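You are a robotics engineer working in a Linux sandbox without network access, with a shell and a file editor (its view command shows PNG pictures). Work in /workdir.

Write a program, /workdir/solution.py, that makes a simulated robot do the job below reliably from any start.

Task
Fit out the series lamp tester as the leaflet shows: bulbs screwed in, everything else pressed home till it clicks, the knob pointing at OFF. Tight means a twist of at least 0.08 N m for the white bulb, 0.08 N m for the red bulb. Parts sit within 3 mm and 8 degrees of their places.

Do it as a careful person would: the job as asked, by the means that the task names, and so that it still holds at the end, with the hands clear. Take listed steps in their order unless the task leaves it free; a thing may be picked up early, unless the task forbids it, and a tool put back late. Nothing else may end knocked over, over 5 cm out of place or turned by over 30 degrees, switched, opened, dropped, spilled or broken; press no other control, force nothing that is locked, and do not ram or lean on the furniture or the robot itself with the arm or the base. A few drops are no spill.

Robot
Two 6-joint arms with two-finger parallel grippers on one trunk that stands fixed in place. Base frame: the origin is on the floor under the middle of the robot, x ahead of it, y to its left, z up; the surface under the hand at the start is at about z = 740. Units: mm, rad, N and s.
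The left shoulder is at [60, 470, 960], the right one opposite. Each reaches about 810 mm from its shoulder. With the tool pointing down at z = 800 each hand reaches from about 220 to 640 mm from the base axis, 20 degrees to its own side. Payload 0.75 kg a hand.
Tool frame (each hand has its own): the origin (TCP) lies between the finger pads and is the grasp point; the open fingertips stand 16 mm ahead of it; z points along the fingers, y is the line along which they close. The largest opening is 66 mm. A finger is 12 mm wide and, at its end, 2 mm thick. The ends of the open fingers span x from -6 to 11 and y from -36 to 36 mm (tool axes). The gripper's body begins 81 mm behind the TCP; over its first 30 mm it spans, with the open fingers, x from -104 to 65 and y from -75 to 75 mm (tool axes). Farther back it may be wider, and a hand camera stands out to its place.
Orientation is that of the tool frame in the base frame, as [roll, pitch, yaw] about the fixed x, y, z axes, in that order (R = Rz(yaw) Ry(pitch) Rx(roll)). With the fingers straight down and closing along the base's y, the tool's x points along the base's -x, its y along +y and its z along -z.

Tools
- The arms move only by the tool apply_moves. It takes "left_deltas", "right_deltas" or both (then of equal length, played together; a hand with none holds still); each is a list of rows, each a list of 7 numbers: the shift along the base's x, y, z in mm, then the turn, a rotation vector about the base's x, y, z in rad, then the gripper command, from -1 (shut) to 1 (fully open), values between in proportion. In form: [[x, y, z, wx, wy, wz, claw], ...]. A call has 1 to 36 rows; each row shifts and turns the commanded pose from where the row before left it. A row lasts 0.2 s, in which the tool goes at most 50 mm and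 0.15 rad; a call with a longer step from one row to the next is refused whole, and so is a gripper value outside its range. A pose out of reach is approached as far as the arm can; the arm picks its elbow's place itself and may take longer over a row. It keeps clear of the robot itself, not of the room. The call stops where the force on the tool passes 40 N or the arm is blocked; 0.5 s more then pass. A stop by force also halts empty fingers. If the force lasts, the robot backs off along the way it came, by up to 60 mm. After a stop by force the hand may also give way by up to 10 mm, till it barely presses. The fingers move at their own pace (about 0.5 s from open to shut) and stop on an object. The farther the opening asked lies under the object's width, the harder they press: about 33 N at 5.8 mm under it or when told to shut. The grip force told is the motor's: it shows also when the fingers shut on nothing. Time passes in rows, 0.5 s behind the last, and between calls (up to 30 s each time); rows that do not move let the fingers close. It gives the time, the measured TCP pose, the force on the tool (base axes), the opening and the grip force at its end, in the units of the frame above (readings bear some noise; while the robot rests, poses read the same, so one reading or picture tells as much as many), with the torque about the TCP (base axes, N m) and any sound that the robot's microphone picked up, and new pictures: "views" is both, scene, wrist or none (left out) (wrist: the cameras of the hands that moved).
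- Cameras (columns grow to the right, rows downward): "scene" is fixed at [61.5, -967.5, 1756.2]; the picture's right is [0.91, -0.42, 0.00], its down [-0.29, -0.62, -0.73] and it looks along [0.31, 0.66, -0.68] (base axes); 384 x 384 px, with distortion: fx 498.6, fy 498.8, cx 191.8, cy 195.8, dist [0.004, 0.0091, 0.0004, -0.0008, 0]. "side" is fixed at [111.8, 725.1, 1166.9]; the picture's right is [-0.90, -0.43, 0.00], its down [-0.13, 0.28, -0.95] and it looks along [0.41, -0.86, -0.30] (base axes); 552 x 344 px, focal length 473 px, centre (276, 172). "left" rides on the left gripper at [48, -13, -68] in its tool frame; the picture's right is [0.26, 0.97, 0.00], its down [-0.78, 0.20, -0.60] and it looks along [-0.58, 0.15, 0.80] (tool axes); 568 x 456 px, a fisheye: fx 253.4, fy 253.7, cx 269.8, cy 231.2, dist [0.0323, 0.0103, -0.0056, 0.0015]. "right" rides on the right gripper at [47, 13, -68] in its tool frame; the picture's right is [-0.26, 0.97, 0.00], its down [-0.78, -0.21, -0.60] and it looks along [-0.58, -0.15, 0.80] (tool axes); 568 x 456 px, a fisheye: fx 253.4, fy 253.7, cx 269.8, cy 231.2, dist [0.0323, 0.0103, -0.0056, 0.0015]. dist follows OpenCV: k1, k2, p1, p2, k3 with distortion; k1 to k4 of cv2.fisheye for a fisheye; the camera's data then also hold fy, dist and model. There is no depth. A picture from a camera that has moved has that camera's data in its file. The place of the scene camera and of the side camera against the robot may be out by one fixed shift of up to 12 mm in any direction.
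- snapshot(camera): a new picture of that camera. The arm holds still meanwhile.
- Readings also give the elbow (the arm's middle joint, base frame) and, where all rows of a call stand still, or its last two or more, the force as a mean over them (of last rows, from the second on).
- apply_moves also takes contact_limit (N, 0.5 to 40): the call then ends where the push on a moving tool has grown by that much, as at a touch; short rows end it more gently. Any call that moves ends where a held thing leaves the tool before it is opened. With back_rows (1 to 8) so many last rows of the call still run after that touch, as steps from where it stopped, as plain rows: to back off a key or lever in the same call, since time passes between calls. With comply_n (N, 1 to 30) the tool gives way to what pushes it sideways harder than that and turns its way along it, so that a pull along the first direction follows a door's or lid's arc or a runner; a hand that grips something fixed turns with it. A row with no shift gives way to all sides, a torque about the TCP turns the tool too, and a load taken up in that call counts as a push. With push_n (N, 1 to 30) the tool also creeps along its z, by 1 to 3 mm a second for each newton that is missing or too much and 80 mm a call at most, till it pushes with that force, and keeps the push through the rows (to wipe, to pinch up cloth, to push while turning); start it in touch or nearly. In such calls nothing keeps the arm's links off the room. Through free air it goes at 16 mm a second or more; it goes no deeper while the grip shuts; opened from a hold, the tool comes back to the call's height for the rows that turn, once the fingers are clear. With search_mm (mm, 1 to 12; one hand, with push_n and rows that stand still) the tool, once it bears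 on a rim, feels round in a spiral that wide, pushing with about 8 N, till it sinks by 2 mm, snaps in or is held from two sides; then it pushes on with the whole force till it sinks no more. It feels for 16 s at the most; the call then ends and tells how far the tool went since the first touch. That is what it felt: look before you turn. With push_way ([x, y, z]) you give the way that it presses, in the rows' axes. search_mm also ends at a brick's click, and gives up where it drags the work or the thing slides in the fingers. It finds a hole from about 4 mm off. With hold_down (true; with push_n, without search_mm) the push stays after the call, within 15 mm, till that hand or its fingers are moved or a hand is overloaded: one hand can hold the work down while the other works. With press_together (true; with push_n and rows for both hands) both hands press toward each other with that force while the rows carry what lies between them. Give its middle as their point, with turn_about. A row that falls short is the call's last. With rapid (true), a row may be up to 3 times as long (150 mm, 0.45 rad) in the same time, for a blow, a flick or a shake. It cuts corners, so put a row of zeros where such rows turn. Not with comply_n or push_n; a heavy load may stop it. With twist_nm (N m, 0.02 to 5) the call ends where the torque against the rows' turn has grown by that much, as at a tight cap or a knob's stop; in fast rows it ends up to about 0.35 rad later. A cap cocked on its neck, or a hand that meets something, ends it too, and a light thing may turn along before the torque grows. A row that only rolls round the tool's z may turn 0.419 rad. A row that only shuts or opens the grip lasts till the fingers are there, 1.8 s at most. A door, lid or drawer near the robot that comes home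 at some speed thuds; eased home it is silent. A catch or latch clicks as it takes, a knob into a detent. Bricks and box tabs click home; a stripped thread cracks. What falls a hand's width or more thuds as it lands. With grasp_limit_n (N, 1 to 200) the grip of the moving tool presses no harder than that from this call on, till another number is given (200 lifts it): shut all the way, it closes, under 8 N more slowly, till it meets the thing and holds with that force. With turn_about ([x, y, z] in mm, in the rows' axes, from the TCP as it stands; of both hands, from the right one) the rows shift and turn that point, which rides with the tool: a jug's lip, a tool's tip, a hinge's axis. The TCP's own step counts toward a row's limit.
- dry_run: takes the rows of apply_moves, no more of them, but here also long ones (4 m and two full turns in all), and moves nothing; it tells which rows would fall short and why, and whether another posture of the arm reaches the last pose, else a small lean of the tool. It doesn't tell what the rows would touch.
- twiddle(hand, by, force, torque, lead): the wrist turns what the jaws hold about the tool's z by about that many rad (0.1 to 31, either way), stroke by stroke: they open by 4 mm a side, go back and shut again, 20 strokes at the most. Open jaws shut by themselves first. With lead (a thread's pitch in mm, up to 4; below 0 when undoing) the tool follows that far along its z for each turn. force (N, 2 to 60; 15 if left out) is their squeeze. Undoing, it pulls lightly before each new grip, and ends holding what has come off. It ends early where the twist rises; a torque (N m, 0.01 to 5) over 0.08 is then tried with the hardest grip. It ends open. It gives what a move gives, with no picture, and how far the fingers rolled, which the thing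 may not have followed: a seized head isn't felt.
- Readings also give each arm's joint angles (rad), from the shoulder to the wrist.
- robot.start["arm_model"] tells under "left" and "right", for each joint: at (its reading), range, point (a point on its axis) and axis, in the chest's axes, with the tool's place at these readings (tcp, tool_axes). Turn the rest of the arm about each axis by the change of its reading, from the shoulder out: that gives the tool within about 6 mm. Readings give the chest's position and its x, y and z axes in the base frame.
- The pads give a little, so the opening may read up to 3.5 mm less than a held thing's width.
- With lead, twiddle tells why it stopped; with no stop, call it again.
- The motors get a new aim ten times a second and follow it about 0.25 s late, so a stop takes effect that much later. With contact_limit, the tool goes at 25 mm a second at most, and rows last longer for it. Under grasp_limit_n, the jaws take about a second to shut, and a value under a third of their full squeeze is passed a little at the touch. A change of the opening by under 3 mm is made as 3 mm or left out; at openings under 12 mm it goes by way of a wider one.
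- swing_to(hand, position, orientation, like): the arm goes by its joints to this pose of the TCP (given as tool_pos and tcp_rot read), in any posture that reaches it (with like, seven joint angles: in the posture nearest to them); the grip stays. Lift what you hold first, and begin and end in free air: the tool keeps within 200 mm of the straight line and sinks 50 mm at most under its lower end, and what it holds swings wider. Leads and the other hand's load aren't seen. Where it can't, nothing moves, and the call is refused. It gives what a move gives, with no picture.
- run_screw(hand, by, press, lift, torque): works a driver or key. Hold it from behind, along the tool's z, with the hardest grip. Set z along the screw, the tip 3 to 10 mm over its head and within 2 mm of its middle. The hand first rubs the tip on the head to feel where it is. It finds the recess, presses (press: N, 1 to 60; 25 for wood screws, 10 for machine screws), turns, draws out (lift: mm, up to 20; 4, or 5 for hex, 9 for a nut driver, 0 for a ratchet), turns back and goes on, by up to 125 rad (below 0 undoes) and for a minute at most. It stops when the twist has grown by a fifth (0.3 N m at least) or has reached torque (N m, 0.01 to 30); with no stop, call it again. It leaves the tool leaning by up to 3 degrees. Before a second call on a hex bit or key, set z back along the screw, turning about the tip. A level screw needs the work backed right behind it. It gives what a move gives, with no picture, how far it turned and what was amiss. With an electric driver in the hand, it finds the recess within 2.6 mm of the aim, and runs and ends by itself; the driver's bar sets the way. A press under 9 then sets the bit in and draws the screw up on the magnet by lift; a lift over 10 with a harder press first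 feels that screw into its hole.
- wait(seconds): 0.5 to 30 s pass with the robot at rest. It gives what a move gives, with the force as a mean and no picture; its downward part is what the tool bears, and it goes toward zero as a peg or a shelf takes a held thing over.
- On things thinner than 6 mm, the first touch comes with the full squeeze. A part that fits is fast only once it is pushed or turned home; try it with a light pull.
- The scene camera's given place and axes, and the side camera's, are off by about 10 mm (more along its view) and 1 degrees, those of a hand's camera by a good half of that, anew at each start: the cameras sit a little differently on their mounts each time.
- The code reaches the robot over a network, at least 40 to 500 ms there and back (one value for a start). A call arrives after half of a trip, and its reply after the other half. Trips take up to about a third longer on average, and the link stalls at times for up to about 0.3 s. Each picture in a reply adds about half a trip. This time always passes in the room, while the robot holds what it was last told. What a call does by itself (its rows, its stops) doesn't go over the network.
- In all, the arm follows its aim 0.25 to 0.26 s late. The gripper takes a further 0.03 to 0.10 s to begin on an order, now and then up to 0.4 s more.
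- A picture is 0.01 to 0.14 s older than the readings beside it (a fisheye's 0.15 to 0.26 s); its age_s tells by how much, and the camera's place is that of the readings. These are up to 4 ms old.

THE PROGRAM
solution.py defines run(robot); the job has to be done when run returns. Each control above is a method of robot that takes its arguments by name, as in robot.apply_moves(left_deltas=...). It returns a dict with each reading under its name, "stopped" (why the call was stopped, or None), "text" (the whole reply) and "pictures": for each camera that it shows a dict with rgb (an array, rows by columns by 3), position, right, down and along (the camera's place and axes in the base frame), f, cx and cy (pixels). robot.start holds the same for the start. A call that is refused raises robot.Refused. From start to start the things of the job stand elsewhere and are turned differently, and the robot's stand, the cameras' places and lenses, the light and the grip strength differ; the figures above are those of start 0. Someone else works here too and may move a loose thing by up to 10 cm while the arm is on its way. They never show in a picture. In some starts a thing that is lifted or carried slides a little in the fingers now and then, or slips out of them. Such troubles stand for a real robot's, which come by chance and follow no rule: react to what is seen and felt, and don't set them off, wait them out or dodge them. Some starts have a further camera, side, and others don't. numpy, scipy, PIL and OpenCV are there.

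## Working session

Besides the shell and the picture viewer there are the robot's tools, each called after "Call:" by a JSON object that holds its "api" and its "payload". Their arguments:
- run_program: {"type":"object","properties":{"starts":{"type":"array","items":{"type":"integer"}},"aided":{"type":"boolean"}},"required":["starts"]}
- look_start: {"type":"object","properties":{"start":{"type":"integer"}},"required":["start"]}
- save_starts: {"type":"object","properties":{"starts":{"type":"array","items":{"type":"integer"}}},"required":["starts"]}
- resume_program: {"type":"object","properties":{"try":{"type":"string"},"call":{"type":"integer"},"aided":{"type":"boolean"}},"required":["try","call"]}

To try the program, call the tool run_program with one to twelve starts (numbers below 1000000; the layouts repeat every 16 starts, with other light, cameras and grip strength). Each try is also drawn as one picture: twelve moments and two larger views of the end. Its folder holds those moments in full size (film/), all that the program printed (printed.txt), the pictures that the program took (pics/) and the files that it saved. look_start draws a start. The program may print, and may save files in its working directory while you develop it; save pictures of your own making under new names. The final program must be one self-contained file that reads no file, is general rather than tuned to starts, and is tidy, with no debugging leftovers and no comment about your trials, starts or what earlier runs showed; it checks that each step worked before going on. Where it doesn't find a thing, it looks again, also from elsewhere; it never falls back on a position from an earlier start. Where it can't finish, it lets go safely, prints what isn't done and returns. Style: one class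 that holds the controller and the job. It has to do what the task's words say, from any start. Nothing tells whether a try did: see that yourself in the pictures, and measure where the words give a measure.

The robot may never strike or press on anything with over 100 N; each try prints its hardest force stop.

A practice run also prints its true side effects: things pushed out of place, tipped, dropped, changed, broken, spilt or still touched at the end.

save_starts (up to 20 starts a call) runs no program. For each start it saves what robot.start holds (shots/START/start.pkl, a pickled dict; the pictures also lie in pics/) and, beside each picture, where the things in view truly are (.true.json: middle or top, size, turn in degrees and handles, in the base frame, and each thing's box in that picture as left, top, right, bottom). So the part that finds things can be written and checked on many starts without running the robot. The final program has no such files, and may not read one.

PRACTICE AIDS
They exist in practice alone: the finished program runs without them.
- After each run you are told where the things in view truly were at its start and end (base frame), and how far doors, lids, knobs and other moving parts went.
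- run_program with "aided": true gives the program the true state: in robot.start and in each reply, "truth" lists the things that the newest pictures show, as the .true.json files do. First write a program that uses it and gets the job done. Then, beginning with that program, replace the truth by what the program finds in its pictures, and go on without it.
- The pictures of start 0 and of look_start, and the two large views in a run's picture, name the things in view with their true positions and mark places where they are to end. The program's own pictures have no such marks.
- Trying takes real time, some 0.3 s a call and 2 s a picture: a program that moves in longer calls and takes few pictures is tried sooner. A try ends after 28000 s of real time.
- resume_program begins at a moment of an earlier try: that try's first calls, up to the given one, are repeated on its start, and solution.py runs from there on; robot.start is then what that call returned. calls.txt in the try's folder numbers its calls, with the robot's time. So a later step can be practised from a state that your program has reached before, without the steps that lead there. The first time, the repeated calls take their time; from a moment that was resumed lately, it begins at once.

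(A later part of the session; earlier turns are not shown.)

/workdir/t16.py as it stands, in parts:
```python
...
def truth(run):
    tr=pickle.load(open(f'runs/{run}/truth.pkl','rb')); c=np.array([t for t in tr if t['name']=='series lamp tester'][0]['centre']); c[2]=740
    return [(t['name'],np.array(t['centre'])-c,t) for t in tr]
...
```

```bash
cd /workdir; cat src/f_vision.py src/g_arm.py src/h_space.py
```

```text
# ---------------------------------------------------------------- seeing

def tones(rgb):
    """Hue as two log ratios, and log brightness."""
    v = np.log(np.maximum(rgb, 0) + 12.0)
    return np.stack([v[..., 0] - v[..., 1], v[..., 2] - v[..., 1], v.mean(-1)], -1)


def mismatch(tone, paint):
    """The squared distance of tones from a paint, in units of its spread."""
    p = PAINTS.astype(np.float32)[paint]
    a, b, light = tone[..., 0] - p[..., 0], tone[..., 1] - p[..., 1], tone[..., 2]
    c, s = np.cos(p[..., 2]), np.sin(p[..., 2])
    hue = (((a * c + b * s) / p[..., 3]) ** 2 + ((b * c - a * s) / p[..., 4]) ** 2) / np.maximum(5.0 - light, 1) ** 2
    return hue + (np.maximum(p[..., 5] - light, 0) / 0.12) ** 2 + (np.maximum(light - p[..., 6], 0) / 0.1) ** 2


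def likeness(tone, paint, slack=1.0):
    """How well tones suit a paint, from 0 to 1."""
    return 1 / (1 + (mismatch(tone, paint) / (12 * slack ** 2)) ** 2)


def density(tone, paint):
    p = PAINTS.astype(np.float32)[paint]
    return 0.16 / (1 + mismatch(tone, paint) / 6) ** 4 / (p[..., 3] * p[..., 4] * (p[..., 6] - p[..., 5] + 0.3))


def sample(image, uv):
    flat = uv.reshape(-1, 2).astype(np.float32)
    n, depth = len(flat), image.shape[2:]
    grid = np.resize(flat, (n // 1024 + 1, 1024, 2))
    return cv2.remap(image, grid, None, cv2.INTER_LINEAR).reshape(-1, *depth)[:n].reshape(uv.shape[:-1] + depth)


class View:
    """One picture of a hand's camera, with the camera's pose."""

    def __init__(self, rgb, lens, camera, fingers, gain):
        self.raw, self.lens, self.camera, self.fingers = rgb, lens, camera, fingers
        self.hidden = (cv2.dilate(fingers, np.ones((7, 7), np.uint8)) > 0) | lens.rim
        self.balance(gain)

    def balance(self, gain):
        self.image = cv2.GaussianBlur(self.raw.astype(np.float32) * np.float32(gain), (0, 0), 0.6)
        self.maps = {}

    @property
    def eye(self):
        return self.camera[:3, 3]

    def project(self, P):
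        return self.lens.project((P - self.eye) @ self.camera[:3, :3])

    def rays(self, uv):
        return self.lens.rays(uv) @ self.camera[:3, :3].T

    def sees(self, uv):
        u, v = np.round(uv[..., 0]).astype(int), np.round(uv[..., 1]).astype(int)
        ok = (u >= 0) & (u < self.lens.width) & (v >= 0) & (v < self.lens.height)
        ok[ok] = ~self.hidden[v[ok], u[ok]]
        return ok

    def colours(self, uv):
        return sample(self.image, uv)

    def cast(self, things, uv):
        """Depth, thing, piece and paint behind each pixel; `things` lists (solid, pose)."""
        rays = self.rays(uv)
        depth, (thing, piece, paint) = np.full(len(uv), np.inf), np.full((3, len(uv)), -1)
        for k, (solid, T) in enumerate(things):
            d, i, p = solid.cast((self.eye - T[:3, 3]) @ T[:3, :3], rays @ T[:3, :3])
            first = d < depth
            depth[first], thing[first], piece[first], paint[first] = d[first], k, i[first], p[first]
        return depth, thing, piece, paint

    def normals(self, P, ways):
        uv = self.project(P)
        return uv, unit(self.project(P + 0.01 * ways) - uv)[:, ::-1] * [1, -1]

    def edges(self, things, reach, spacing=3.0, slack=1.0):
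        """Find the outline of the first of `things` near where it should be; the others may hide it."""
        solid, T = things[0]
        P, ways, owner = solid.outline((self.eye - T[:3, 3]) @ T[:3, :3], spacing / self.lens.f[0])
        P = apply(T, P)
        uv, normal = self.normals(P, ways @ T[:3, :3].T)
        ok = self.sees(uv)
        P, uv, normal, owner = P[ok], uv[ok], normal[ok], owner[ok]
        _, thing, piece, paint = self.cast(things, np.r_[uv - 0.7 * normal, uv + 0.7 * normal])
        own, paint = ((thing == 0) & (piece == np.tile(owner, 2))).reshape(2, -1), paint.reshape(2, -1)
        ok = own.any(0) & ((paint[0] != paint[1]) | (thing.reshape(2, -1) != 0).any(0))
        flip = ~own[0]
        normal[flip], paint[:, flip] = -normal[flip], paint[::-1, flip]
        return Edges(self, P[ok], uv[ok], normal[ok], paint[0, ok], paint[1, ok], reach, slack)


class Edges:
    """Model points and, across each, the places in the picture that look like its edge."""

    def __init__(self, view, P, uv, normal, inner, outer, reach, slack):
        self.P, self.uv, self.normal, self.inner, self.outer, self.view = P, uv, normal, inner, outer, view
        t = np.arange(-reach - 3, reach + 4)
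        line = uv[:, None] + t[:, None] * normal[:, None]
        along = normal[:, None, ::-1] * [0.6, -0.6]
        c = (view.colours(line + along) + view.colours(line - along)) / 2
        slope = np.linalg.norm(c[:, 2:] - c[:, :-2], axis=-1)[:, 1:-1]
        before, here, after = slope[:, :-2], slope[:, 1:-1], slope[:, 2:]
        a, b = c[:, 1:-5], c[:, 5:-1]
        step = np.linalg.norm(b - a, axis=-1) / (np.linalg.norm(a + b, axis=-1) / 2 + 30)
        seen = view.sees(line)
        i, j = np.nonzero((here >= before) & (here > after) & (step > 0.06) & seen[:, 1:-5] & seen[:, 5:-1])
        a, b = tones(a[i, j]), tones(b[i, j])
        suits = likeness(a, inner[i], slack)
        beyond = np.where(outer[i] >= 0, likeness(b, outer[i], slack), 0.8)
        beyond *= np.clip(1.3 - likeness(b, inner[i], slack) / (suits + 0.02), 0.1, 1)
        score = np.zeros(here.shape)
        score[i, j] = np.clip(step[i, j] / 0.25, 0, 1) * np.sqrt(suits * beyond)
        shift = (before - after) / np.minimum(2 * (before - 2 * here + after), -1e-6)
        best = np.argsort(-score, 1)[:, :3]
        self.score = np.take_along_axis(score, best, 1)
        self.offset = np.take_along_axis(t[3:-3] + np.clip(shift, -0.5, 0.5), best, 1)

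    def jacobian(self, pivot):
        g = np.stack([((self.view.project(self.P + 0.01 * e) - self.uv) * self.normal).sum(1) for e in np.eye(3)], 1) * 100
        return np.c_[g, np.cross(self.P - pivot, g)]


def agreement(offset, score, moved, scale):
    """For each model point: its best edge's weight and offset, were the point moved so."""
    w = score / (1 + ((offset - moved[..., None]) / scale) ** 2) ** 2
    best = w.argmax(-1)[..., None]
    return np.take_along_axis(w, best, -1)[..., 0], np.take_along_axis(np.broadcast_to(offset, w.shape), best, -1)[..., 0]


def align(edge_sets, pivot, prior, pull, scales, start=None):
    """The nudge about `pivot` that lays model edges on seen ones, held toward `pull` by the weights `prior`.

    Also gives the information from the edges alone and the share of them that was found."""
    J = np.concatenate([e.jacobian(pivot) for e in edge_sets])
    offset, score = (np.concatenate([getattr(e, name) for e in edge_sets]) for name in ("offset", "score"))
    x = np.zeros(6) if start is None else start
    for scale in scales:
        w, target = agreement(offset, score, J @ x, scale)
        w = w / (4 * scale ** 2)
        H = J.T @ (J * w[:, None])
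        x = np.linalg.solve(H + prior, J.T @ (w * target) + prior @ pull)
    return x, H, agreement(offset, score, J @ x, 1.5)[0].sum() / (len(J) + 5)


def weights(shift, angle):
    """Information of a pose known to so many mm and rad."""
    return np.diag(np.r_[np.ones(3) / np.square(shift), np.ones(3) / np.square(angle)])


def moved(T, pivot, x):
    return shifted(turned_about(T, pivot, x[3:]), x[:3])


def locate_camera(view, things, shift, angle):
    """Correct the view's camera by the first of `things`, from a pose good to about `shift` and `angle`."""
    guess, prior = view.camera, weights(shift, angle)
    reach = int(np.clip(3 * view.lens.f[0] * np.hypot(angle, shift / 200), 4, 36))
    slack = 1.0 if reach < 10 else 1.6
    while True:
        edges = view.edges(things, reach, 3.0 if reach < 10 else 7.0, slack)
        if len(edges.P) < 30:
            view.camera = guess
            return np.zeros((6, 6)), 0.0
        start = None
        if reach > 12:
            turns = np.stack(np.meshgrid(*[np.linspace(-1, 1, 15) * reach / view.lens.f[0]] * 3), -1).reshape(-1, 3)
            few = slice(None, None, len(edges.P) // 250 + 1)
            votes = agreement(edges.offset[few], edges.score[few], turns @ edges.jacobian(view.eye)[few, 3:].T, reach / 6)[0]
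            start = np.r_[0, 0, 0, turns[votes.sum(1).argmax()]]
        scales = np.geomspace(reach / 3.5, max(reach / 12, 0.6), 10)
        x, H, found = align([edges], view.eye, prior, difference(view.camera, guess), scales, start)
        view.camera = nudged(view.camera, -x)
        if reach <= 3:
            return H, found
        reach = max(3, reach // 3)


def locate_mount(lens, mount, shots):
    """The camera's pose on the hand, from (picture, opening) pairs that show the fingers against something light."""
    given = mount
    for reach in (48, 32, 16, 8, 4, 3):
        sets = []
        for rgb, gap in shots:
            view = View(rgb, lens, mount, np.zeros(rgb.shape[:2], np.uint8), 1.0)
            mask = finger_mask(lens, mount, gap)
            P, ways = finger_edges(gap)
            uv, normal = view.normals(P, ways)
            ok = view.sees(uv + 4 * normal) & view.sees(uv - 4 * normal)
            P, uv, normal = P[ok], uv[ok], normal[ok]
            a, b = (mask[tuple(np.round(uv + s * normal).astype(int).T[::-1])] for s in (-1.6, 1.6))
            normal[b > a] *= -1
            ok = a != b
            sets.append(Edges(view, P[ok], uv[ok], normal[ok], np.full(ok.sum(), BLACK), np.full(ok.sum(), -1), reach, 2.0))
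        x, _, found = align(sets, mount[:3, 3], weights(6, 0.015), difference(mount, given), np.geomspace(reach, reach / 6, 10))
        mount = nudged(mount, -x)
    return mount, found


def plan_view(view, solid, height):
    """The rough pose of the bench in a view whose camera is given in the robot's frame, and how well it matches."""
    cell, paints = 4.0, (CREAM, CREAM, RED, BLUE, GREEN, YELLOW, BOARD)
    x, y = np.meshgrid(np.arange(50, 1100, cell), np.arange(-750, 750, cell), indexing="ij")
    uv = view.project(np.stack([x, y, np.full_like(x, height + PLATE)], -1))
    tone, seen = tones(view.colours(uv)), view.sees(uv)
    maps = [cv2.GaussianBlur(np.float32(likeness(tone, paint, 1.5) * seen), (0, 0), 1.5) for paint in paints]
    u, v = combinations(*[np.arange(-50, 51) * cell] * 2)
    best = 0.0, None
    for yaw in np.radians(np.arange(-32, 33, 4)):
        top = solid.cast(np.array([0, 0, 1e5]), unit(np.c_[u, v, np.full_like(u, PLATE - 1e5)] @ rot_z(yaw)))[2].reshape(101, 101)
        score = 0
        for paint, seen_paint in zip(paints, maps):
            mask = top == paint
            template = np.float32(mask / max(mask.sum(), 1) - ~mask / (~mask).sum())
            score = score + np.sqrt(cv2.filter2D(seen_paint, -1, template, borderType=cv2.BORDER_CONSTANT).clip(0)) / len(paints)
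        k = score.argmax()
        if score.flat[k] > best[0]:
            best = score.flat[k], pose(rot_z(yaw), [x.flat[k], y.flat[k], height])
    return best


def white_balance(view, things, casts):
    """Balance the view by the plate and the board in it; `casts` gathers the camera's colour cast over its pictures."""
    uv = view.lens.pixels[::8, ::8].reshape(-1, 2)
    uv = uv[view.sees(uv)]
    paint, colours, exposures = view.cast(things, uv)[3], sample(view.raw, uv), []
    for which, wanted in ((CREAM, [215, 202, 167]), (BOARD, [132, 108, 73])):
        if (paint == which).sum() > 80:
            seen = np.median(colours[paint == which], 0)
            gain = np.log(wanted / np.maximum(seen, 1))
            exposures.append(gain[1])
            if seen.max() < 235:
                casts.append(gain - gain[1])
    gain = np.exp(np.median(casts or [np.zeros(3)], 0) + np.clip(np.mean(exposures or [0]), -0.3, 0.3))
    view.balance(gain)
    return gain


class Arm:
    """What is known of one arm: where its tool truly is, in the bench's frame, for given readings.

    The state is filtered from sightings of the bench: the base's pose, the joints' zeros, the tool's seat, the joints' scales."""

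    SPREAD = np.r_[15, 15, 10, 0.01, 0.01, 0.03, [0.03] * 6, 0.7, 0.7, 1.0, [0.005] * 3, [0.003] * 6]
    REST = np.array([0, 0.4, 1.2, 0, 1.0, 0])

    def __init__(self, name, start):
        self.name, self.side = name, 1 if name == "left" else -1
        self.chain = Chain(start["arm_model"][name], np.array(start["chest position"]))
        picture = start["pictures"][name]
        self.lens, self.gain, self.whites = Lens(picture), np.ones(3), []
        self.mount = self.given_mount = inv(read_pose(start, name)) @ camera_pose(picture)
        self.aim, self.way, self.opening = read_pose(start, name), np.zeros(6), 66.0
        self.body, self.masks = body_points(self.side), {}
        self.anchor(at(-500, 0, -TABLE_HEIGHT))

    def anchor(self, base):
        """Begin afresh from a rough pose of the robot's base in the bench's frame."""
        self.rough, self.state, self.doubt, self.last = base, np.zeros(24), np.diag(self.SPREAD ** 2), self.REST

    def frames(self, state):
        return moved(self.rough, np.zeros(3), state[:6]), nudged(np.eye(4), state[12:18])

    def true_posture(self, reading, state=None):
        state = self.state if state is None else state
        return reading + state[6:12] + state[18:] * (reading - self.REST)

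    def read_posture(self, q):
        return self.REST + (q - self.REST - self.state[6:12]) / (1 + self.state[18:])

    def tool(self, q, state=None):
        base, seat = self.frames(self.state if state is None else state)
        return base @ self.chain.forward(q) @ seat

    def posture(self, T):
        base, seat = self.frames(self.state)
        return self.chain.inverse(inv(base) @ T @ inv(seat))

    def camera(self, reading, state):
        """The camera's pose at these joint readings, and its slopes by the state."""
        poses = [self.tool(self.true_posture(reading, s), s) @ self.mount for s in state + np.r_[np.zeros((1, 24)), 1e-5 * np.eye(24)]]
        return poses[0], np.stack([difference(T, poses[0]) for T in poses[1:]], 1) * 1e5

    def expect(self, reading):
        """Where the camera should be, and the covariance of that."""
        travel = np.abs(reading - self.last).sum()
        self.doubt = self.doubt + np.diag(np.r_[[0.002] * 2, np.zeros(4), [2e-7 * travel] * 6, np.zeros(12)])
        self.last = reading
        T, J = self.camera(reading, self.state)
        return T, J @ self.doubt @ J.T

    def learn(self, reading, camera, information):
        noise = 4 * np.linalg.inv(information + weights(50, 0.3)) + np.linalg.inv(weights(0.2, 0.001))
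        state = self.state
        for _ in range(3):
            T, J = self.camera(reading, state)
            K = self.doubt @ J.T @ np.linalg.inv(J @ self.doubt @ J.T + noise)
            state = self.state + K @ (difference(camera, T) + J @ (state - self.state))
        self.state, self.doubt = state, self.doubt - K @ J @ self.doubt
        self.doubt = (self.doubt + self.doubt.T) / 2

    def fingers(self, gap):
        if round(gap) not in self.masks:
            self.masks[round(gap)] = finger_mask(self.lens, self.mount, round(gap))
        return self.masks[round(gap)]


def read_pose(reply, name):
    return pose(Rotation.from_euler("xyz", reply[name + "_tcp_rot"]).as_matrix(), reply[name + "_tool_pos"])


def camera_pose(picture):
    R = np.c_[picture["right"], picture["down"], picture["along"]]
    return pose(Rotation.from_matrix(R).as_matrix(), picture["position"])


class Space:
    """The distance to the nearest thing, up to FAR, on a grid over the table."""

    CELL, FAR, CORNER, SHAPE = 2.0, 24.0, np.array([-360.0, -600.0, 0.0]), np.array([360, 600, 160])

    def __init__(self, grid=None):
        heights = np.minimum(np.arange(self.SHAPE[2]) * self.CELL, self.FAR)
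        self.grid = np.broadcast_to((4 * heights).astype(np.int8), self.SHAPE).copy() if grid is None else grid.copy()

    @classmethod
    def patches(cls, solid, T):
        """The distances round each piece of a thing, with their places in the grid."""
        patches = []
        for piece in solid.pieces:
            skin = apply(T, piece.skin(max(piece.reach / 3, 2.0)))
            low, high = (np.clip((corner - cls.CORNER) / cls.CELL, 0, cls.SHAPE).astype(int)
                         for corner in (skin.min(0) - cls.FAR, skin.max(0) + cls.FAR + 2 * cls.CELL))
            cells = np.moveaxis(np.indices(high - low, np.float32), 0, -1) + low.astype(np.float32)
            distance = piece.distance(apply(inv(T), (cells * cls.CELL + cls.CORNER).reshape(-1, 3)))
            patches.append((tuple(map(slice, low, high)), np.round(4 * distance.clip(-cls.FAR, cls.FAR)).astype(np.int8).reshape(high - low)))
        return patches

    def add(self, patches):
        for place, values in patches:
            np.minimum(self.grid[place], values, out=self.grid[place])
        return self

    def distance(self, P):
        i = np.clip(((P - self.CORNER) / self.CELL + 0.5).astype(np.int32), 0, (self.SHAPE - 1).astype(np.int32))
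        return np.minimum(self.grid[i[..., 0], i[..., 1], i[..., 2]] / np.float32(4), P[..., 2])

    def clearance(self, poses, points, needs=0.0):
        """For each pose: by how much the points clear everything, beyond what each needs."""
        chunks = np.array_split(poses.astype(np.float32), len(poses) * len(points) // 400000 + 1)
        return np.concatenate([(self.distance(apply(T, points.astype(np.float32))) - needs).min(1) for T in chunks])
```

```bash
cd /workdir; cat src/m_job.py
```

```text
# ---------------------------------------------------------------- the controller and the job

TABLE_HEIGHT = 740.0
FRICTION = np.array([0.004, 0.009, 0.005, 0.003, 0.002, 0.002])
EFFORT = np.array([1.0, 1.0, 1.0, 0.5, 0.5, 0.4])


class Trouble(Exception):
    """A step did not work out."""


def pointing(azimuth, lean, roll=0.0):
    """The tool's axes when it leans from straight down toward an azimuth; with no roll its camera hangs below."""
    return rot_z(azimuth) @ rot_y(np.pi - lean) @ rot_z(roll)


class Job:
    def __init__(self, robot):
        self.robot, self.now = robot, robot.start
        self.left, self.right = self.arms = [Arm(name, robot.start) for name in ("left", "right")]
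        self.bench = bench()
        self.fixed = self.space = Space()
        self.views, self.parts, self.active = [], [], None

    # ------------------------------------------------------------ moving

    def reading(self, arm):
        return arm.chain.inverse(read_pose(self.now, arm.name))

    def posture(self, arm):
        return arm.true_posture(self.reading(arm))

    def tool(self, arm):
        return arm.tool(self.posture(arm))

    def gap(self, arm):
        return self.now[arm.name + "_finger_gap"]

    def send(self, arm, aims, still=0, **options):
        """Take the arm's aim through these poses of the base frame; tells why the call stopped, if it did."""
        steps = []
        for T in aims:
            step = difference(T, arm.aim)
            n = int(max(np.linalg.norm(step[:3]) / 48, np.linalg.norm(step[3:]) / 0.145)) + 1
            steps += [step / n] * n
            arm.aim = T
        rows = [[*map(float, step), arm.opening / 33 - 1] for step in steps + [np.zeros(6)] * still]
        for k in range(0, len(rows), 36):
            self.now = self.robot.apply_moves(**{arm.name + "_deltas": rows[k:k + 36]}, **options)
            if self.now["stopped"] or "push_n" in options:
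                arm.aim, arm.way = read_pose(self.now, arm.name), np.zeros(6)
            if self.now["stopped"]:
                return self.now["stopped"]
        return None

    def follow(self, arm, postures, **options):
        """Go through true postures, leading each joint by what its friction and sag hold it back."""
        last = self.reading(arm)
        lead = arm.chain.inverse(arm.aim) - last - arm.way * FRICTION
        aims = []
        for q in arm.read_posture(np.array(postures)):
            moving = np.abs(q - last) > 0.0012
            arm.way, last = np.where(moving, np.sign(q - last), arm.way), np.where(moving, q, last)
            aims.append(arm.chain.forward(last + lead + arm.way * FRICTION))
        return self.send(arm, aims, **options)

    def route(self, arm, goal, points):
        """Postures from here to the goal, raised at the shoulder as far as it takes to stay clear."""
        start, best = self.posture(arm), (-np.inf, None)
        for lift in (0.0, 0.06, 0.12, 0.2, 0.3, 0.45, 0.6):
            up = np.array([0, -lift, 0, 0, 0, 0])
            corners = [start, start + up, goal + up, goal] if lift else [start, goal]
            path = np.concatenate([self.stride(arm, a, b) for a, b in zip(corners, corners[1:])])
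            fine = np.linspace(np.r_[[start], path[:-1]], path, 4, axis=1).reshape(-1, 6)
            clear = self.space.clearance(arm.tool(fine), points)
            away = np.minimum(*(np.abs(fine - end) @ EFFORT for end in (start, goal)))
            spare = (clear - np.minimum(min(clear[0], clear[-1]) - 2 + 60 * away, 20)).min()
            if spare >= 0:
                return path
            best = max(best, (spare, path), key=lambda entry: entry[0])
        if best[0] < -10:
            raise Trouble("no free way")
        return best[1]

    @staticmethod
    def stride(arm, a, b):
        T = arm.chain.forward(np.linspace(a, b, 9))
        steps = np.array([difference(B, A) for A, B in zip(T, T[1:])])
        n = 8 * max(np.linalg.norm(steps[:, :3], axis=1).max() / 38, np.linalg.norm(steps[:, 3:], axis=1).max() / 0.13)
        return np.linspace(a, b, int(max(n, np.abs(b - a).max() / 0.2)) + 2)[1:]

    def outline(self, arm):
        """Points on the hand and on what it holds."""
        return np.r_[finger_points(self.gap(arm))[::2], arm.body]

    def travel(self, arm, goal):
        if self.active is not arm and self.active is not None:
            self.park(self.active)
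        self.active = arm
        if self.follow(arm, self.route(arm, goal, self.outline(arm)), still=3):
            raise Trouble("the arm was stopped on its way: " + self.now["stopped"])

    def park(self, arm):
        self.active = arm
        self.travel(arm, np.array([0.0, -0.35, 1.55, 0.0, 1.5, 0.0]))
        self.active = None

    def grip(self, arm, opening, **options):
        arm.opening = float(np.clip(opening, 0, 66))
        self.send(arm, [], still=2, **options)

    # ------------------------------------------------------------ looking

    def picture(self, arm):
        """A new picture of the resting hand's camera, and the joint readings that go with it."""
        picture = self.robot.snapshot(camera=arm.name)["pictures"][arm.name]
        return picture["rgb"], arm.chain.inverse(camera_pose(picture) @ inv(arm.given_mount))

    def scenery(self):
        return [(self.bench, np.eye(4))]

    def snap(self, arm):
        """Take a picture, place its camera by the bench and learn from that."""
        rgb, reading = self.picture(arm)
        camera, doubt = arm.expect(reading)
        view = View(rgb, arm.lens, camera, arm.fingers(self.gap(arm)), arm.gain)
        spread = np.sqrt(np.diag(doubt))
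        information, view.found = locate_camera(view, self.scenery(), 1.0 + spread[:3].max(), 0.003 + spread[3:].max())
        if view.found > 0.15:
            arm.learn(reading, view.camera, information)
            self.balance(arm, view)
        view.camera, view.arm = arm.camera(reading, arm.state)[0], arm
        self.views.append(view)
        return view

    def balance(self, arm, view):
        """Set the camera's colour gains so that the tester's plate looks cream."""
        uv = arm.lens.pixels[::8, ::8].reshape(-1, 2)
        uv = uv[view.sees(uv)]
        uv = uv[view.cast(self.scenery(), uv)[3] == CREAM]
        if len(uv) > 150:
            arm.whites.append(np.array([215, 202, 167]) / np.percentile(view.colours(uv) / arm.gain, 65, axis=0))
            arm.gain = np.median(arm.whites, 0)
            view.balance(arm.gain)

    def viewpoints(self, arm, target, distance):
        """Postures from which the camera sees the target beside the fingers, and the camera's directions from it."""
        azimuth, lean, roll = combinations(around(12), np.radians([8, 22, 36, 50, 64]), around(12))
        R = pointing(azimuth, lean, roll)
        ways = -R @ unit([-0.33, 0.1 * arm.side, 1.0])
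        T = pose(R, target + distance * ways - R @ arm.mount[:3, 3])
        q = arm.posture(T)
        ok = np.flatnonzero((arm.chain.margin(q) > 0.05) & (ways[:, 2] > 0.45))
        ok = ok[self.space.clearance(T[ok], self.outline(arm)) > 20]
        sight = target + ways[ok, None] * np.arange(40, distance, 8.0)[:, None]
        ok = ok[self.space.distance(sight).min(1) > 6]
        return q[ok], ways[ok]

    def look(self, arm, target, distance, others=(), apart=0.7):
        """A picture of the target, from as far `apart` from the `others` as is handy; None where it is out of sight."""
        q, ways = self.viewpoints(arm, target, distance)
        if not len(q):
            return None
        cost = 0.12 * np.abs(q - self.posture(arm)) @ EFFORT + 0.3 * (1 - ways[:, 2])
        for view in others:
            cost += np.maximum(apart - np.arccos(np.clip(ways @ unit(view.eye - target), -1, 1)), 0)
        self.travel(arm, q[cost.argmin()])
        return self.snap(arm)

    # ------------------------------------------------------------ getting to know the place

    def find_mount(self, arm):
        """Place the hand's camera by the fingers that it sees."""
        for lean, height in ((65, 390), (80, 430), (50, 390)):
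            self.travel(arm, arm.chain.inverse(pose(pointing(0, np.radians(lean)), [540, 400 * arm.side, TABLE_HEIGHT + height])))
            shots = []
            for opening in (12, 36, 66):
                self.grip(arm, opening)
                shots.append((self.picture(arm)[0], self.gap(arm)))
            mount, found = locate_mount(arm.lens, arm.mount, shots)
            if found > 0.3:
                arm.mount, arm.masks = mount, {}
                return
        raise Trouble("the fingers were not made out")

    def find_bench(self, arm):
        """Find the tester from above and tie the arm to it."""
        for x, y in ((440, 80), (440, -20), (400, 220), (480, 120)):
            reach = pose(pointing(-0.5 * arm.side, 0.35, -0.5 * arm.side), [x, y * arm.side, TABLE_HEIGHT + 270])
            self.travel(arm, arm.chain.inverse(reach))
            rgb, reading = self.picture(arm)
            view = View(rgb, arm.lens, arm.chain.forward(reading) @ arm.mount, arm.fingers(self.gap(arm)), arm.gain)
            match, where = plan_view(view, self.bench, TABLE_HEIGHT)
            if match > 0.2:
                view.camera = inv(where) @ view.camera
                locate_camera(view, self.scenery(), 15, 0.05)
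                self.balance(arm, view)
                information, found = locate_camera(view, self.scenery(), 5, 0.02)
                if found > 0.25:
                    arm.anchor(inv(where))
                    arm.learn(reading, view.camera, information)
                    return
        raise Trouble("the tester was not found")

    def calibrate(self, arm):
        """Look at the tester with the wrist turned in many ways."""
        seen = [self.posture(arm)]
        for k in range(6):
            q, _ = self.viewpoints(arm, np.array([-20, 40 * arm.side, PLATE]), (250, 210)[k % 2])
            novelty = np.linalg.norm((q[:, None] - np.array(seen)) * [3, 2, 2, 1, 1.5, 0.5], axis=-1).min(1)
            seen.append(q[(np.minimum(novelty, 1.0 + 0.2 * k) - 0.15 * np.abs(q - seen[-1]) @ EFFORT).argmax()])
            self.travel(arm, seen[-1])
            self.snap(arm)
```

View /workdir/start0/pics/000_scene.png

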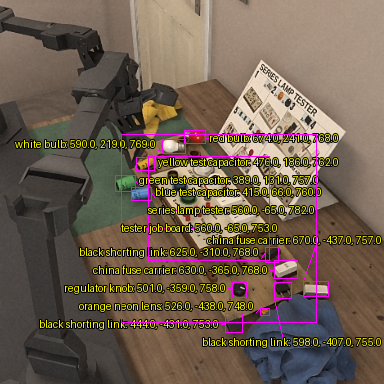

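```bash
cd /workdir; cat t16.py t18.py t20.py mon.py; python3 - <<'E'
import pickle
for t in pickle.load(open('runs/010_start3/truth.pkl','rb')): print(t)
E
```

```text
from dev import *
RUNS=['009_start0']+['010_start%d'%i for i in(1,3,4,8,9)]
def truth(run):
    tr=pickle.load(open(f'runs/{run}/truth.pkl','rb')); c=np.array([t for t in tr if t['name']=='series lamp tester'][0]['centre']); c[2]=740
    return [(t['name'],np.array(t['centre'])-c,t) for t in tr]
def crop(v,c,r,n=200):
    d=c-v.eye; D=np.linalg.norm(d); R=frame(d,np.cross(d,EZ)); a=np.linspace(-r,r,n); X,Y=np.meshgrid(a,a)
    uv=v.project(c+X[...,None]*R[:,0]+Y[...,None]*R[:,1]).astype(np.float32)
    im=cv2.remap(v.raw.astype(np.float32)*np.float32(v.gain),uv,None,cv2.INTER_CUBIC)
    return (255*(np.clip(im,0,255)/255)**0.7).astype(np.uint8)[...,::-1]
if __name__=='__main__':
    ims={k:[] for k in sys.argv[1:]}
    for run in RUNS:
        b=View.balance; View.balance=lambda s,g:setattr(s,'gain',g); V=loadviews(run)
        for n,c,t in truth(run):
            for k in ims:
                if k in n:
                    vs=sorted([v for v in V if v.sees(v.project(c[None]))[0]],key=lambda v:np.linalg.norm(v.eye-c))[:2 if len(ims[k])<16 else 0]
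                    ims[k]+=[crop(v,c,max(t['size'])*0.7) for v in vs]
    mon(sum([x[:16] for x in ims.values()],[]),'v/a.png',8,1)
# bootstrap: fit parts near their true centres, gather paint statistics
from t16 import *
B=bench(); K=kinds()
def kindof(n):
    for k in K:
        if all(w in n for w in k.split()): return k
def prep(run):
    V=loadviews(run); casts={'left':[],'right':[]}
    for rep in range(2):
        for v in V: white_balance(v,[(B,np.eye(4))],casts[v.hand])
    return V
def surface(kind,n=70):
    P=[];Q=[];N=[]
    for k,pc in enumerate(kind.solid.pieces):
        p=pc.skin(2.0); p=p[kind.solid.distance(p)>-0.15]; m=n if k==0 else 12
        p=p[np.random.RandomState(0).permutation(len(p))[:m]]
        g=unit(np.stack([pc.distance(p+e*.3)-pc.distance(p-e*.3) for e in np.eye(3)],1))
        P.append(p-0.7*g); N.append(g); Q+=[pc.paint]*len(p)
    return np.concatenate(P),np.concatenate(N),np.array(Q)
def ev(v,p):
    if p not in v.maps: v.maps[p]=np.float32(np.where(v.hidden,0.5,likeness(tones(v.image),p,1.3)))
    return v.maps[p]
def search(kind,V,c):
    P,N,Q=surface(kind); rs=np.random.RandomState(1)
    T=pose(Rotation.random(1200,rs).as_matrix(),c); T[:,:3,3]-=T[:,:3,2]*(kind.foot+kind.top)/2
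    for s in(1,.7,.5,.35,.2,.1):
        W=apply(T,P); sc=0
        for v in V:
            uv=v.project(W); face=np.clip(np.einsum('nj,kj->nk',np.einsum('nij,ni->nj',T[:,:3,:3],unit(v.eye-T[:,:3,3])),N)*3+1,0,1)
            for p in set(Q): sc=sc+(sample(ev(v,p),uv[:,Q==p])*(face[:,Q==p] if p!=kind.paint else 1)).sum(1)*(1 if p==kind.paint else .6)
        best=T[np.argsort(-sc)[:30]]; T=np.repeat(best,15,0); n=len(T)
        T=pose(Rotation.from_rotvec(rs.randn(n,3)*.2*s).as_matrix()@T[:,:3,:3],T[:,:3,3]+rs.randn(n,3)*2*s); T=np.r_[best,T]
    return best[0]
def refine(kind,V,T,reaches=(8,5,3,3)):
    T0=T
    for reach in reaches:
        E=[v.edges([(kind.solid,T),(B,np.eye(4))],reach,2.0) for v in V]
        x,H,f=align(E,T[:3,3],weights(5,.2),np.zeros(6),np.geomspace(reach/2.5,max(reach/8,.6),6)); T=nudged(T,x)
    return T,f
if __name__=='__main__':
    out=[];ims=[]
    for run in RUNS:
        V=prep(run)
        for n,c,t in truth(run):
            k=kindof(n)
            if not k or 'coil' in n: continue
            vs=sorted([v for v in V if v.sees(v.project(c+np.r_[np.eye(3),-np.eye(3)]*12)).all()],key=lambda v:np.linalg.norm(v.eye-c))[:4]
            T=search(K[k],vs,c); T,f=refine(K[k],vs,T); out.append((run,k,T,f,t,[V.index(v) for v in vs]))
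            mid=apply(T,np.array([0,0,(K[k].foot+K[k].top)/2])); tilt=np.degrees(np.arccos(T[2,2]))
            if abs(tilt-t['tilt'])>6 or np.linalg.norm(mid-c)>3.2 or f<.25: print(run[4:],k,mid-c,'tilt %.0f/%d'%(tilt,t['tilt']),'f %.2f'%f)
            if run in RUNS[:4]: ims.append(draw(vs[0],[(K[k].solid,T)],2,(mid,50))); 
            for v in vs: v.maps={}
    pickle.dump(out,open('v/parts.pkl','wb')); mon(ims,'v/a.png',8,1)
from t18 import *
for run in RUNS[::2]+RUNS[-1:]:
    V=prep(run); f=[locate_camera(v,[(B,np.eye(4))],2,.005)[1] for v in V]; print(run,np.percentile(f,[0,10,50,90]),np.percentile([v.found for v in V],[0,10,50,90]))
V=prep(RUNS[2]); ims=[]
pal=np.array([[170,210,220],[255,255,255],[200,180,150],[128,128,128],[60,0,60],[255,0,255],[0,0,0],[20,50,110],[60,140,170],[80,100,120],[70,100,50],[0,0,255],[0,140,255],[0,70,140],[0,190,190],[0,255,255],[0,255,0],[255,100,0],[255,255,0]],np.uint8)
for v in (V[9],V[13],V[-19],V[-12],V[-6],V[-2]):
    t=tones(v.image); D=np.array([density(t,p)*(p not in(GREY,BLACK,SLOT,SHELL)) for p in range(18)]+[t[...,0]*0+.05]); ims.append(pal[D.argmax(0)])
mon(ims,'v/a.png',3,0.9,True)
import cv2,numpy as np,sys
def mon(ims,out,cols=2,s=1.0,rot=False,labels=None):
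    o=[]
    for i,im in enumerate(ims):
        lab=labels[i] if labels else None
        if isinstance(im,str): lab=lab or im.split('/')[-1]; im=cv2.imread(im)
        if rot: im=im[::-1,::-1]
        im=cv2.resize(np.ascontiguousarray(im),None,fx=s,fy=s,interpolation=cv2.INTER_CUBIC if s>=1 else cv2.INTER_AREA)
        if lab: cv2.putText(im,str(lab),(3,14),0,0.5,(0,255,255),1)
        o.append(im)
    H=max(i.shape[0] for i in o);W=max(i.shape[1] for i in o)
    o=[cv2.copyMakeBorder(i,0,H-i.shape[0],0,W-i.shape[1],0) for i in o]
    while len(o)%cols: o.append(o[0]*0)
    cv2.imwrite(out,np.vstack([np.hstack(o[i:i+cols]) for i in range(0,len(o),cols)]))
if __name__=='__main__':
    mon(sys.argv[3:],'v/a.png',int(sys.argv[1]),float(sys.argv[2]),True)
{'name': 'white bulb', 'centre': [585.0, 310.0, 786.0], 'size': [45.0, 45.0, 74.0], 'yaw': -90.0, 'tilt': 0, 'foot_top_z': [749.0, 823.0]}
{'name': 'red bulb', 'centre': [676.0, 488.0, 760.0], 'size': [45.0, 45.0, 74.0], 'yaw': -93.0, 'tilt': 78, 'foot_top_z': [722.0, 797.0]}
{'name': 'china fuse carrier', 'centre': [664.0, -146.0, 757.0], 'size': [22.0, 56.0, 34.0], 'yaw': 18.0, 'tilt': 180, 'foot_top_z': [740.0, 774.0]}
{'name': 'china fuse carrier', 'centre': [516.0, -213.0, 760.0], 'size': [22.0, 56.0, 34.0], 'yaw': 127.0, 'tilt': 90, 'foot_top_z': [749.0, 771.0]}
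{'name': 'yellow test capacitor', 'centre': [324.0, 317.0, 752.0], 'size': [25.0, 25.0, 52.0], 'yaw': -119.0, 'tilt': 90, 'foot_top_z': [740.0, 765.0]}
{'name': 'blue test capacitor', 'centre': [319.0, 233.0, 755.0], 'size': [30.0, 30.0, 52.0], 'yaw': -86.0, 'tilt': 90, 'foot_top_z': [740.0, 770.0]}
{'name': 'green test capacitor', 'centre': [535.0, 416.0, 767.0], 'size': [35.0, 35.0, 52.0], 'yaw': 28.0, 'tilt': 90, 'foot_top_z': [742.0, 791.0]}
{'name': 'black shorting link', 'centre': [581.0, -246.0, 755.0], 'size': [33.0, 13.0, 38.0], 'yaw': 87.0, 'tilt': 90, 'foot_top_z': [749.0, 762.0]}
{'name': 'black shorting link', 'centre': [651.0, -207.0, 751.0], 'size': [33.0, 13.0, 38.0], 'yaw': 11.0, 'tilt': 90, 'foot_top_z': [740.0, 762.0]}
{'name': 'black shorting link', 'centre': [387.0, -171.0, 755.0], 'size': [33.0, 13.0, 38.0], 'yaw': -2.0, 'tilt': 90, 'foot_top_z': [749.0, 762.0]}
{'name': 'regulator knob', 'centre': [407.0, -287.0, 754.0], 'size': [32.0, 31.0, 19.0], 'yaw': 97.0, 'tilt': 21, 'foot_top_z': [739.0, 770.0]}
{'name': 'orange neon lens', 'centre': [518.0, -312.0, 750.0], 'size': [18.0, 18.0, 17.0], 'yaw': 116.0, 'tilt': 139, 'foot_top_z': [735.0, 765.0]}
{'name': 'dark running coil', 'centre': [465.0, -720.0, 774.0], 'size': [16.0, 26.0, 44.0], 'yaw': 0.0, 'tilt': 0, 'foot_top_z': [752.0, 796.0]}
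{'name': 'dark running coil', 'centre': [465.0, -620.0, 774.0], 'size': [16.0, 26.0, 44.0], 'yaw': 0.0, 'tilt': 0, 'foot_top_z': [752.0, 796.0]}
{'name': 'bright starting coil', 'centre': [465.0, -770.0, 774.0], 'size': [16.0, 26.0, 44.0], 'yaw': 0.0, 'tilt': 0, 'foot_top_z': [752.0, 796.0]}
{'name': 'bright starting coil', 'centre': [535.0, -720.0, 774.0], 'size': [16.0, 26.0, 44.0], 'yaw': 0.0, 'tilt': 0, 'foot_top_z': [752.0, 796.0]}
{'name': 'series lamp tester', 'centre': [510.0, 85.0, 782.0], 'size': [332.0, 212.0, 67.0], 'yaw': -90.0, 'tilt': 0, 'foot_top_z': [749.0, 816.0]}
{'name': 'tester job board', 'centre': [510.0, 85.0, 753.0], 'size': [720.0, 250.0, 27.0], 'yaw': -90.0, 'tilt': 0, 'foot_top_z': [740.0, 767.0]}
{'name': 'blue work t-shirt', 'centre': [477.0, -412.0, 784.0], 'corners': [[388.0, -341.0, 743.0], [411.0, -557.0, 747.0], [586.0, -483.0, 750.0], [540.0, -337.0, 801.0]], 'top_z': 884.0, 'own_corners': [[384.0, -420.0, 743.0], [487.0, -394.0, 742.0], [396.0, -537.0, 752.0], [409.0, -353.0, 741.0]], 'lies_open': 0.12, 'neck': [586.0, -443.0, 744.0]}
{'name': 'yellow duster', 'centre': [572.0, 606.0, 764.0], 'corners': [[469.0, 528.0, 750.0], [499.0, 461.0, 749.0], [676.0, 608.0, 755.0], [618.0, 690.0, 751.0]], 'top_z': 819.0, 'own_corners': [[624.0, 573.0, 741.0], [656.0, 673.0, 747.0], [565.0, 686.0, 770.0], [499.0, 461.0, 749.0]], 'lies_open': 0.21}
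{'name': 'tester leaflet', 'centre': [759.0, 109.0, 873.0], 'size': [420.0, 193.0, 265.0], 'yaw': -92.0, 'tilt': 0, 'foot_top_z': [740.0, 1005.0]}
{'name': 'bright starting coil', 'centre': [535.0, -620.0, 774.0], 'size': [16.0, 26.0, 44.0], 'yaw': 0.0, 'tilt': 0, 'foot_top_z': [752.0, 796.0]}
```

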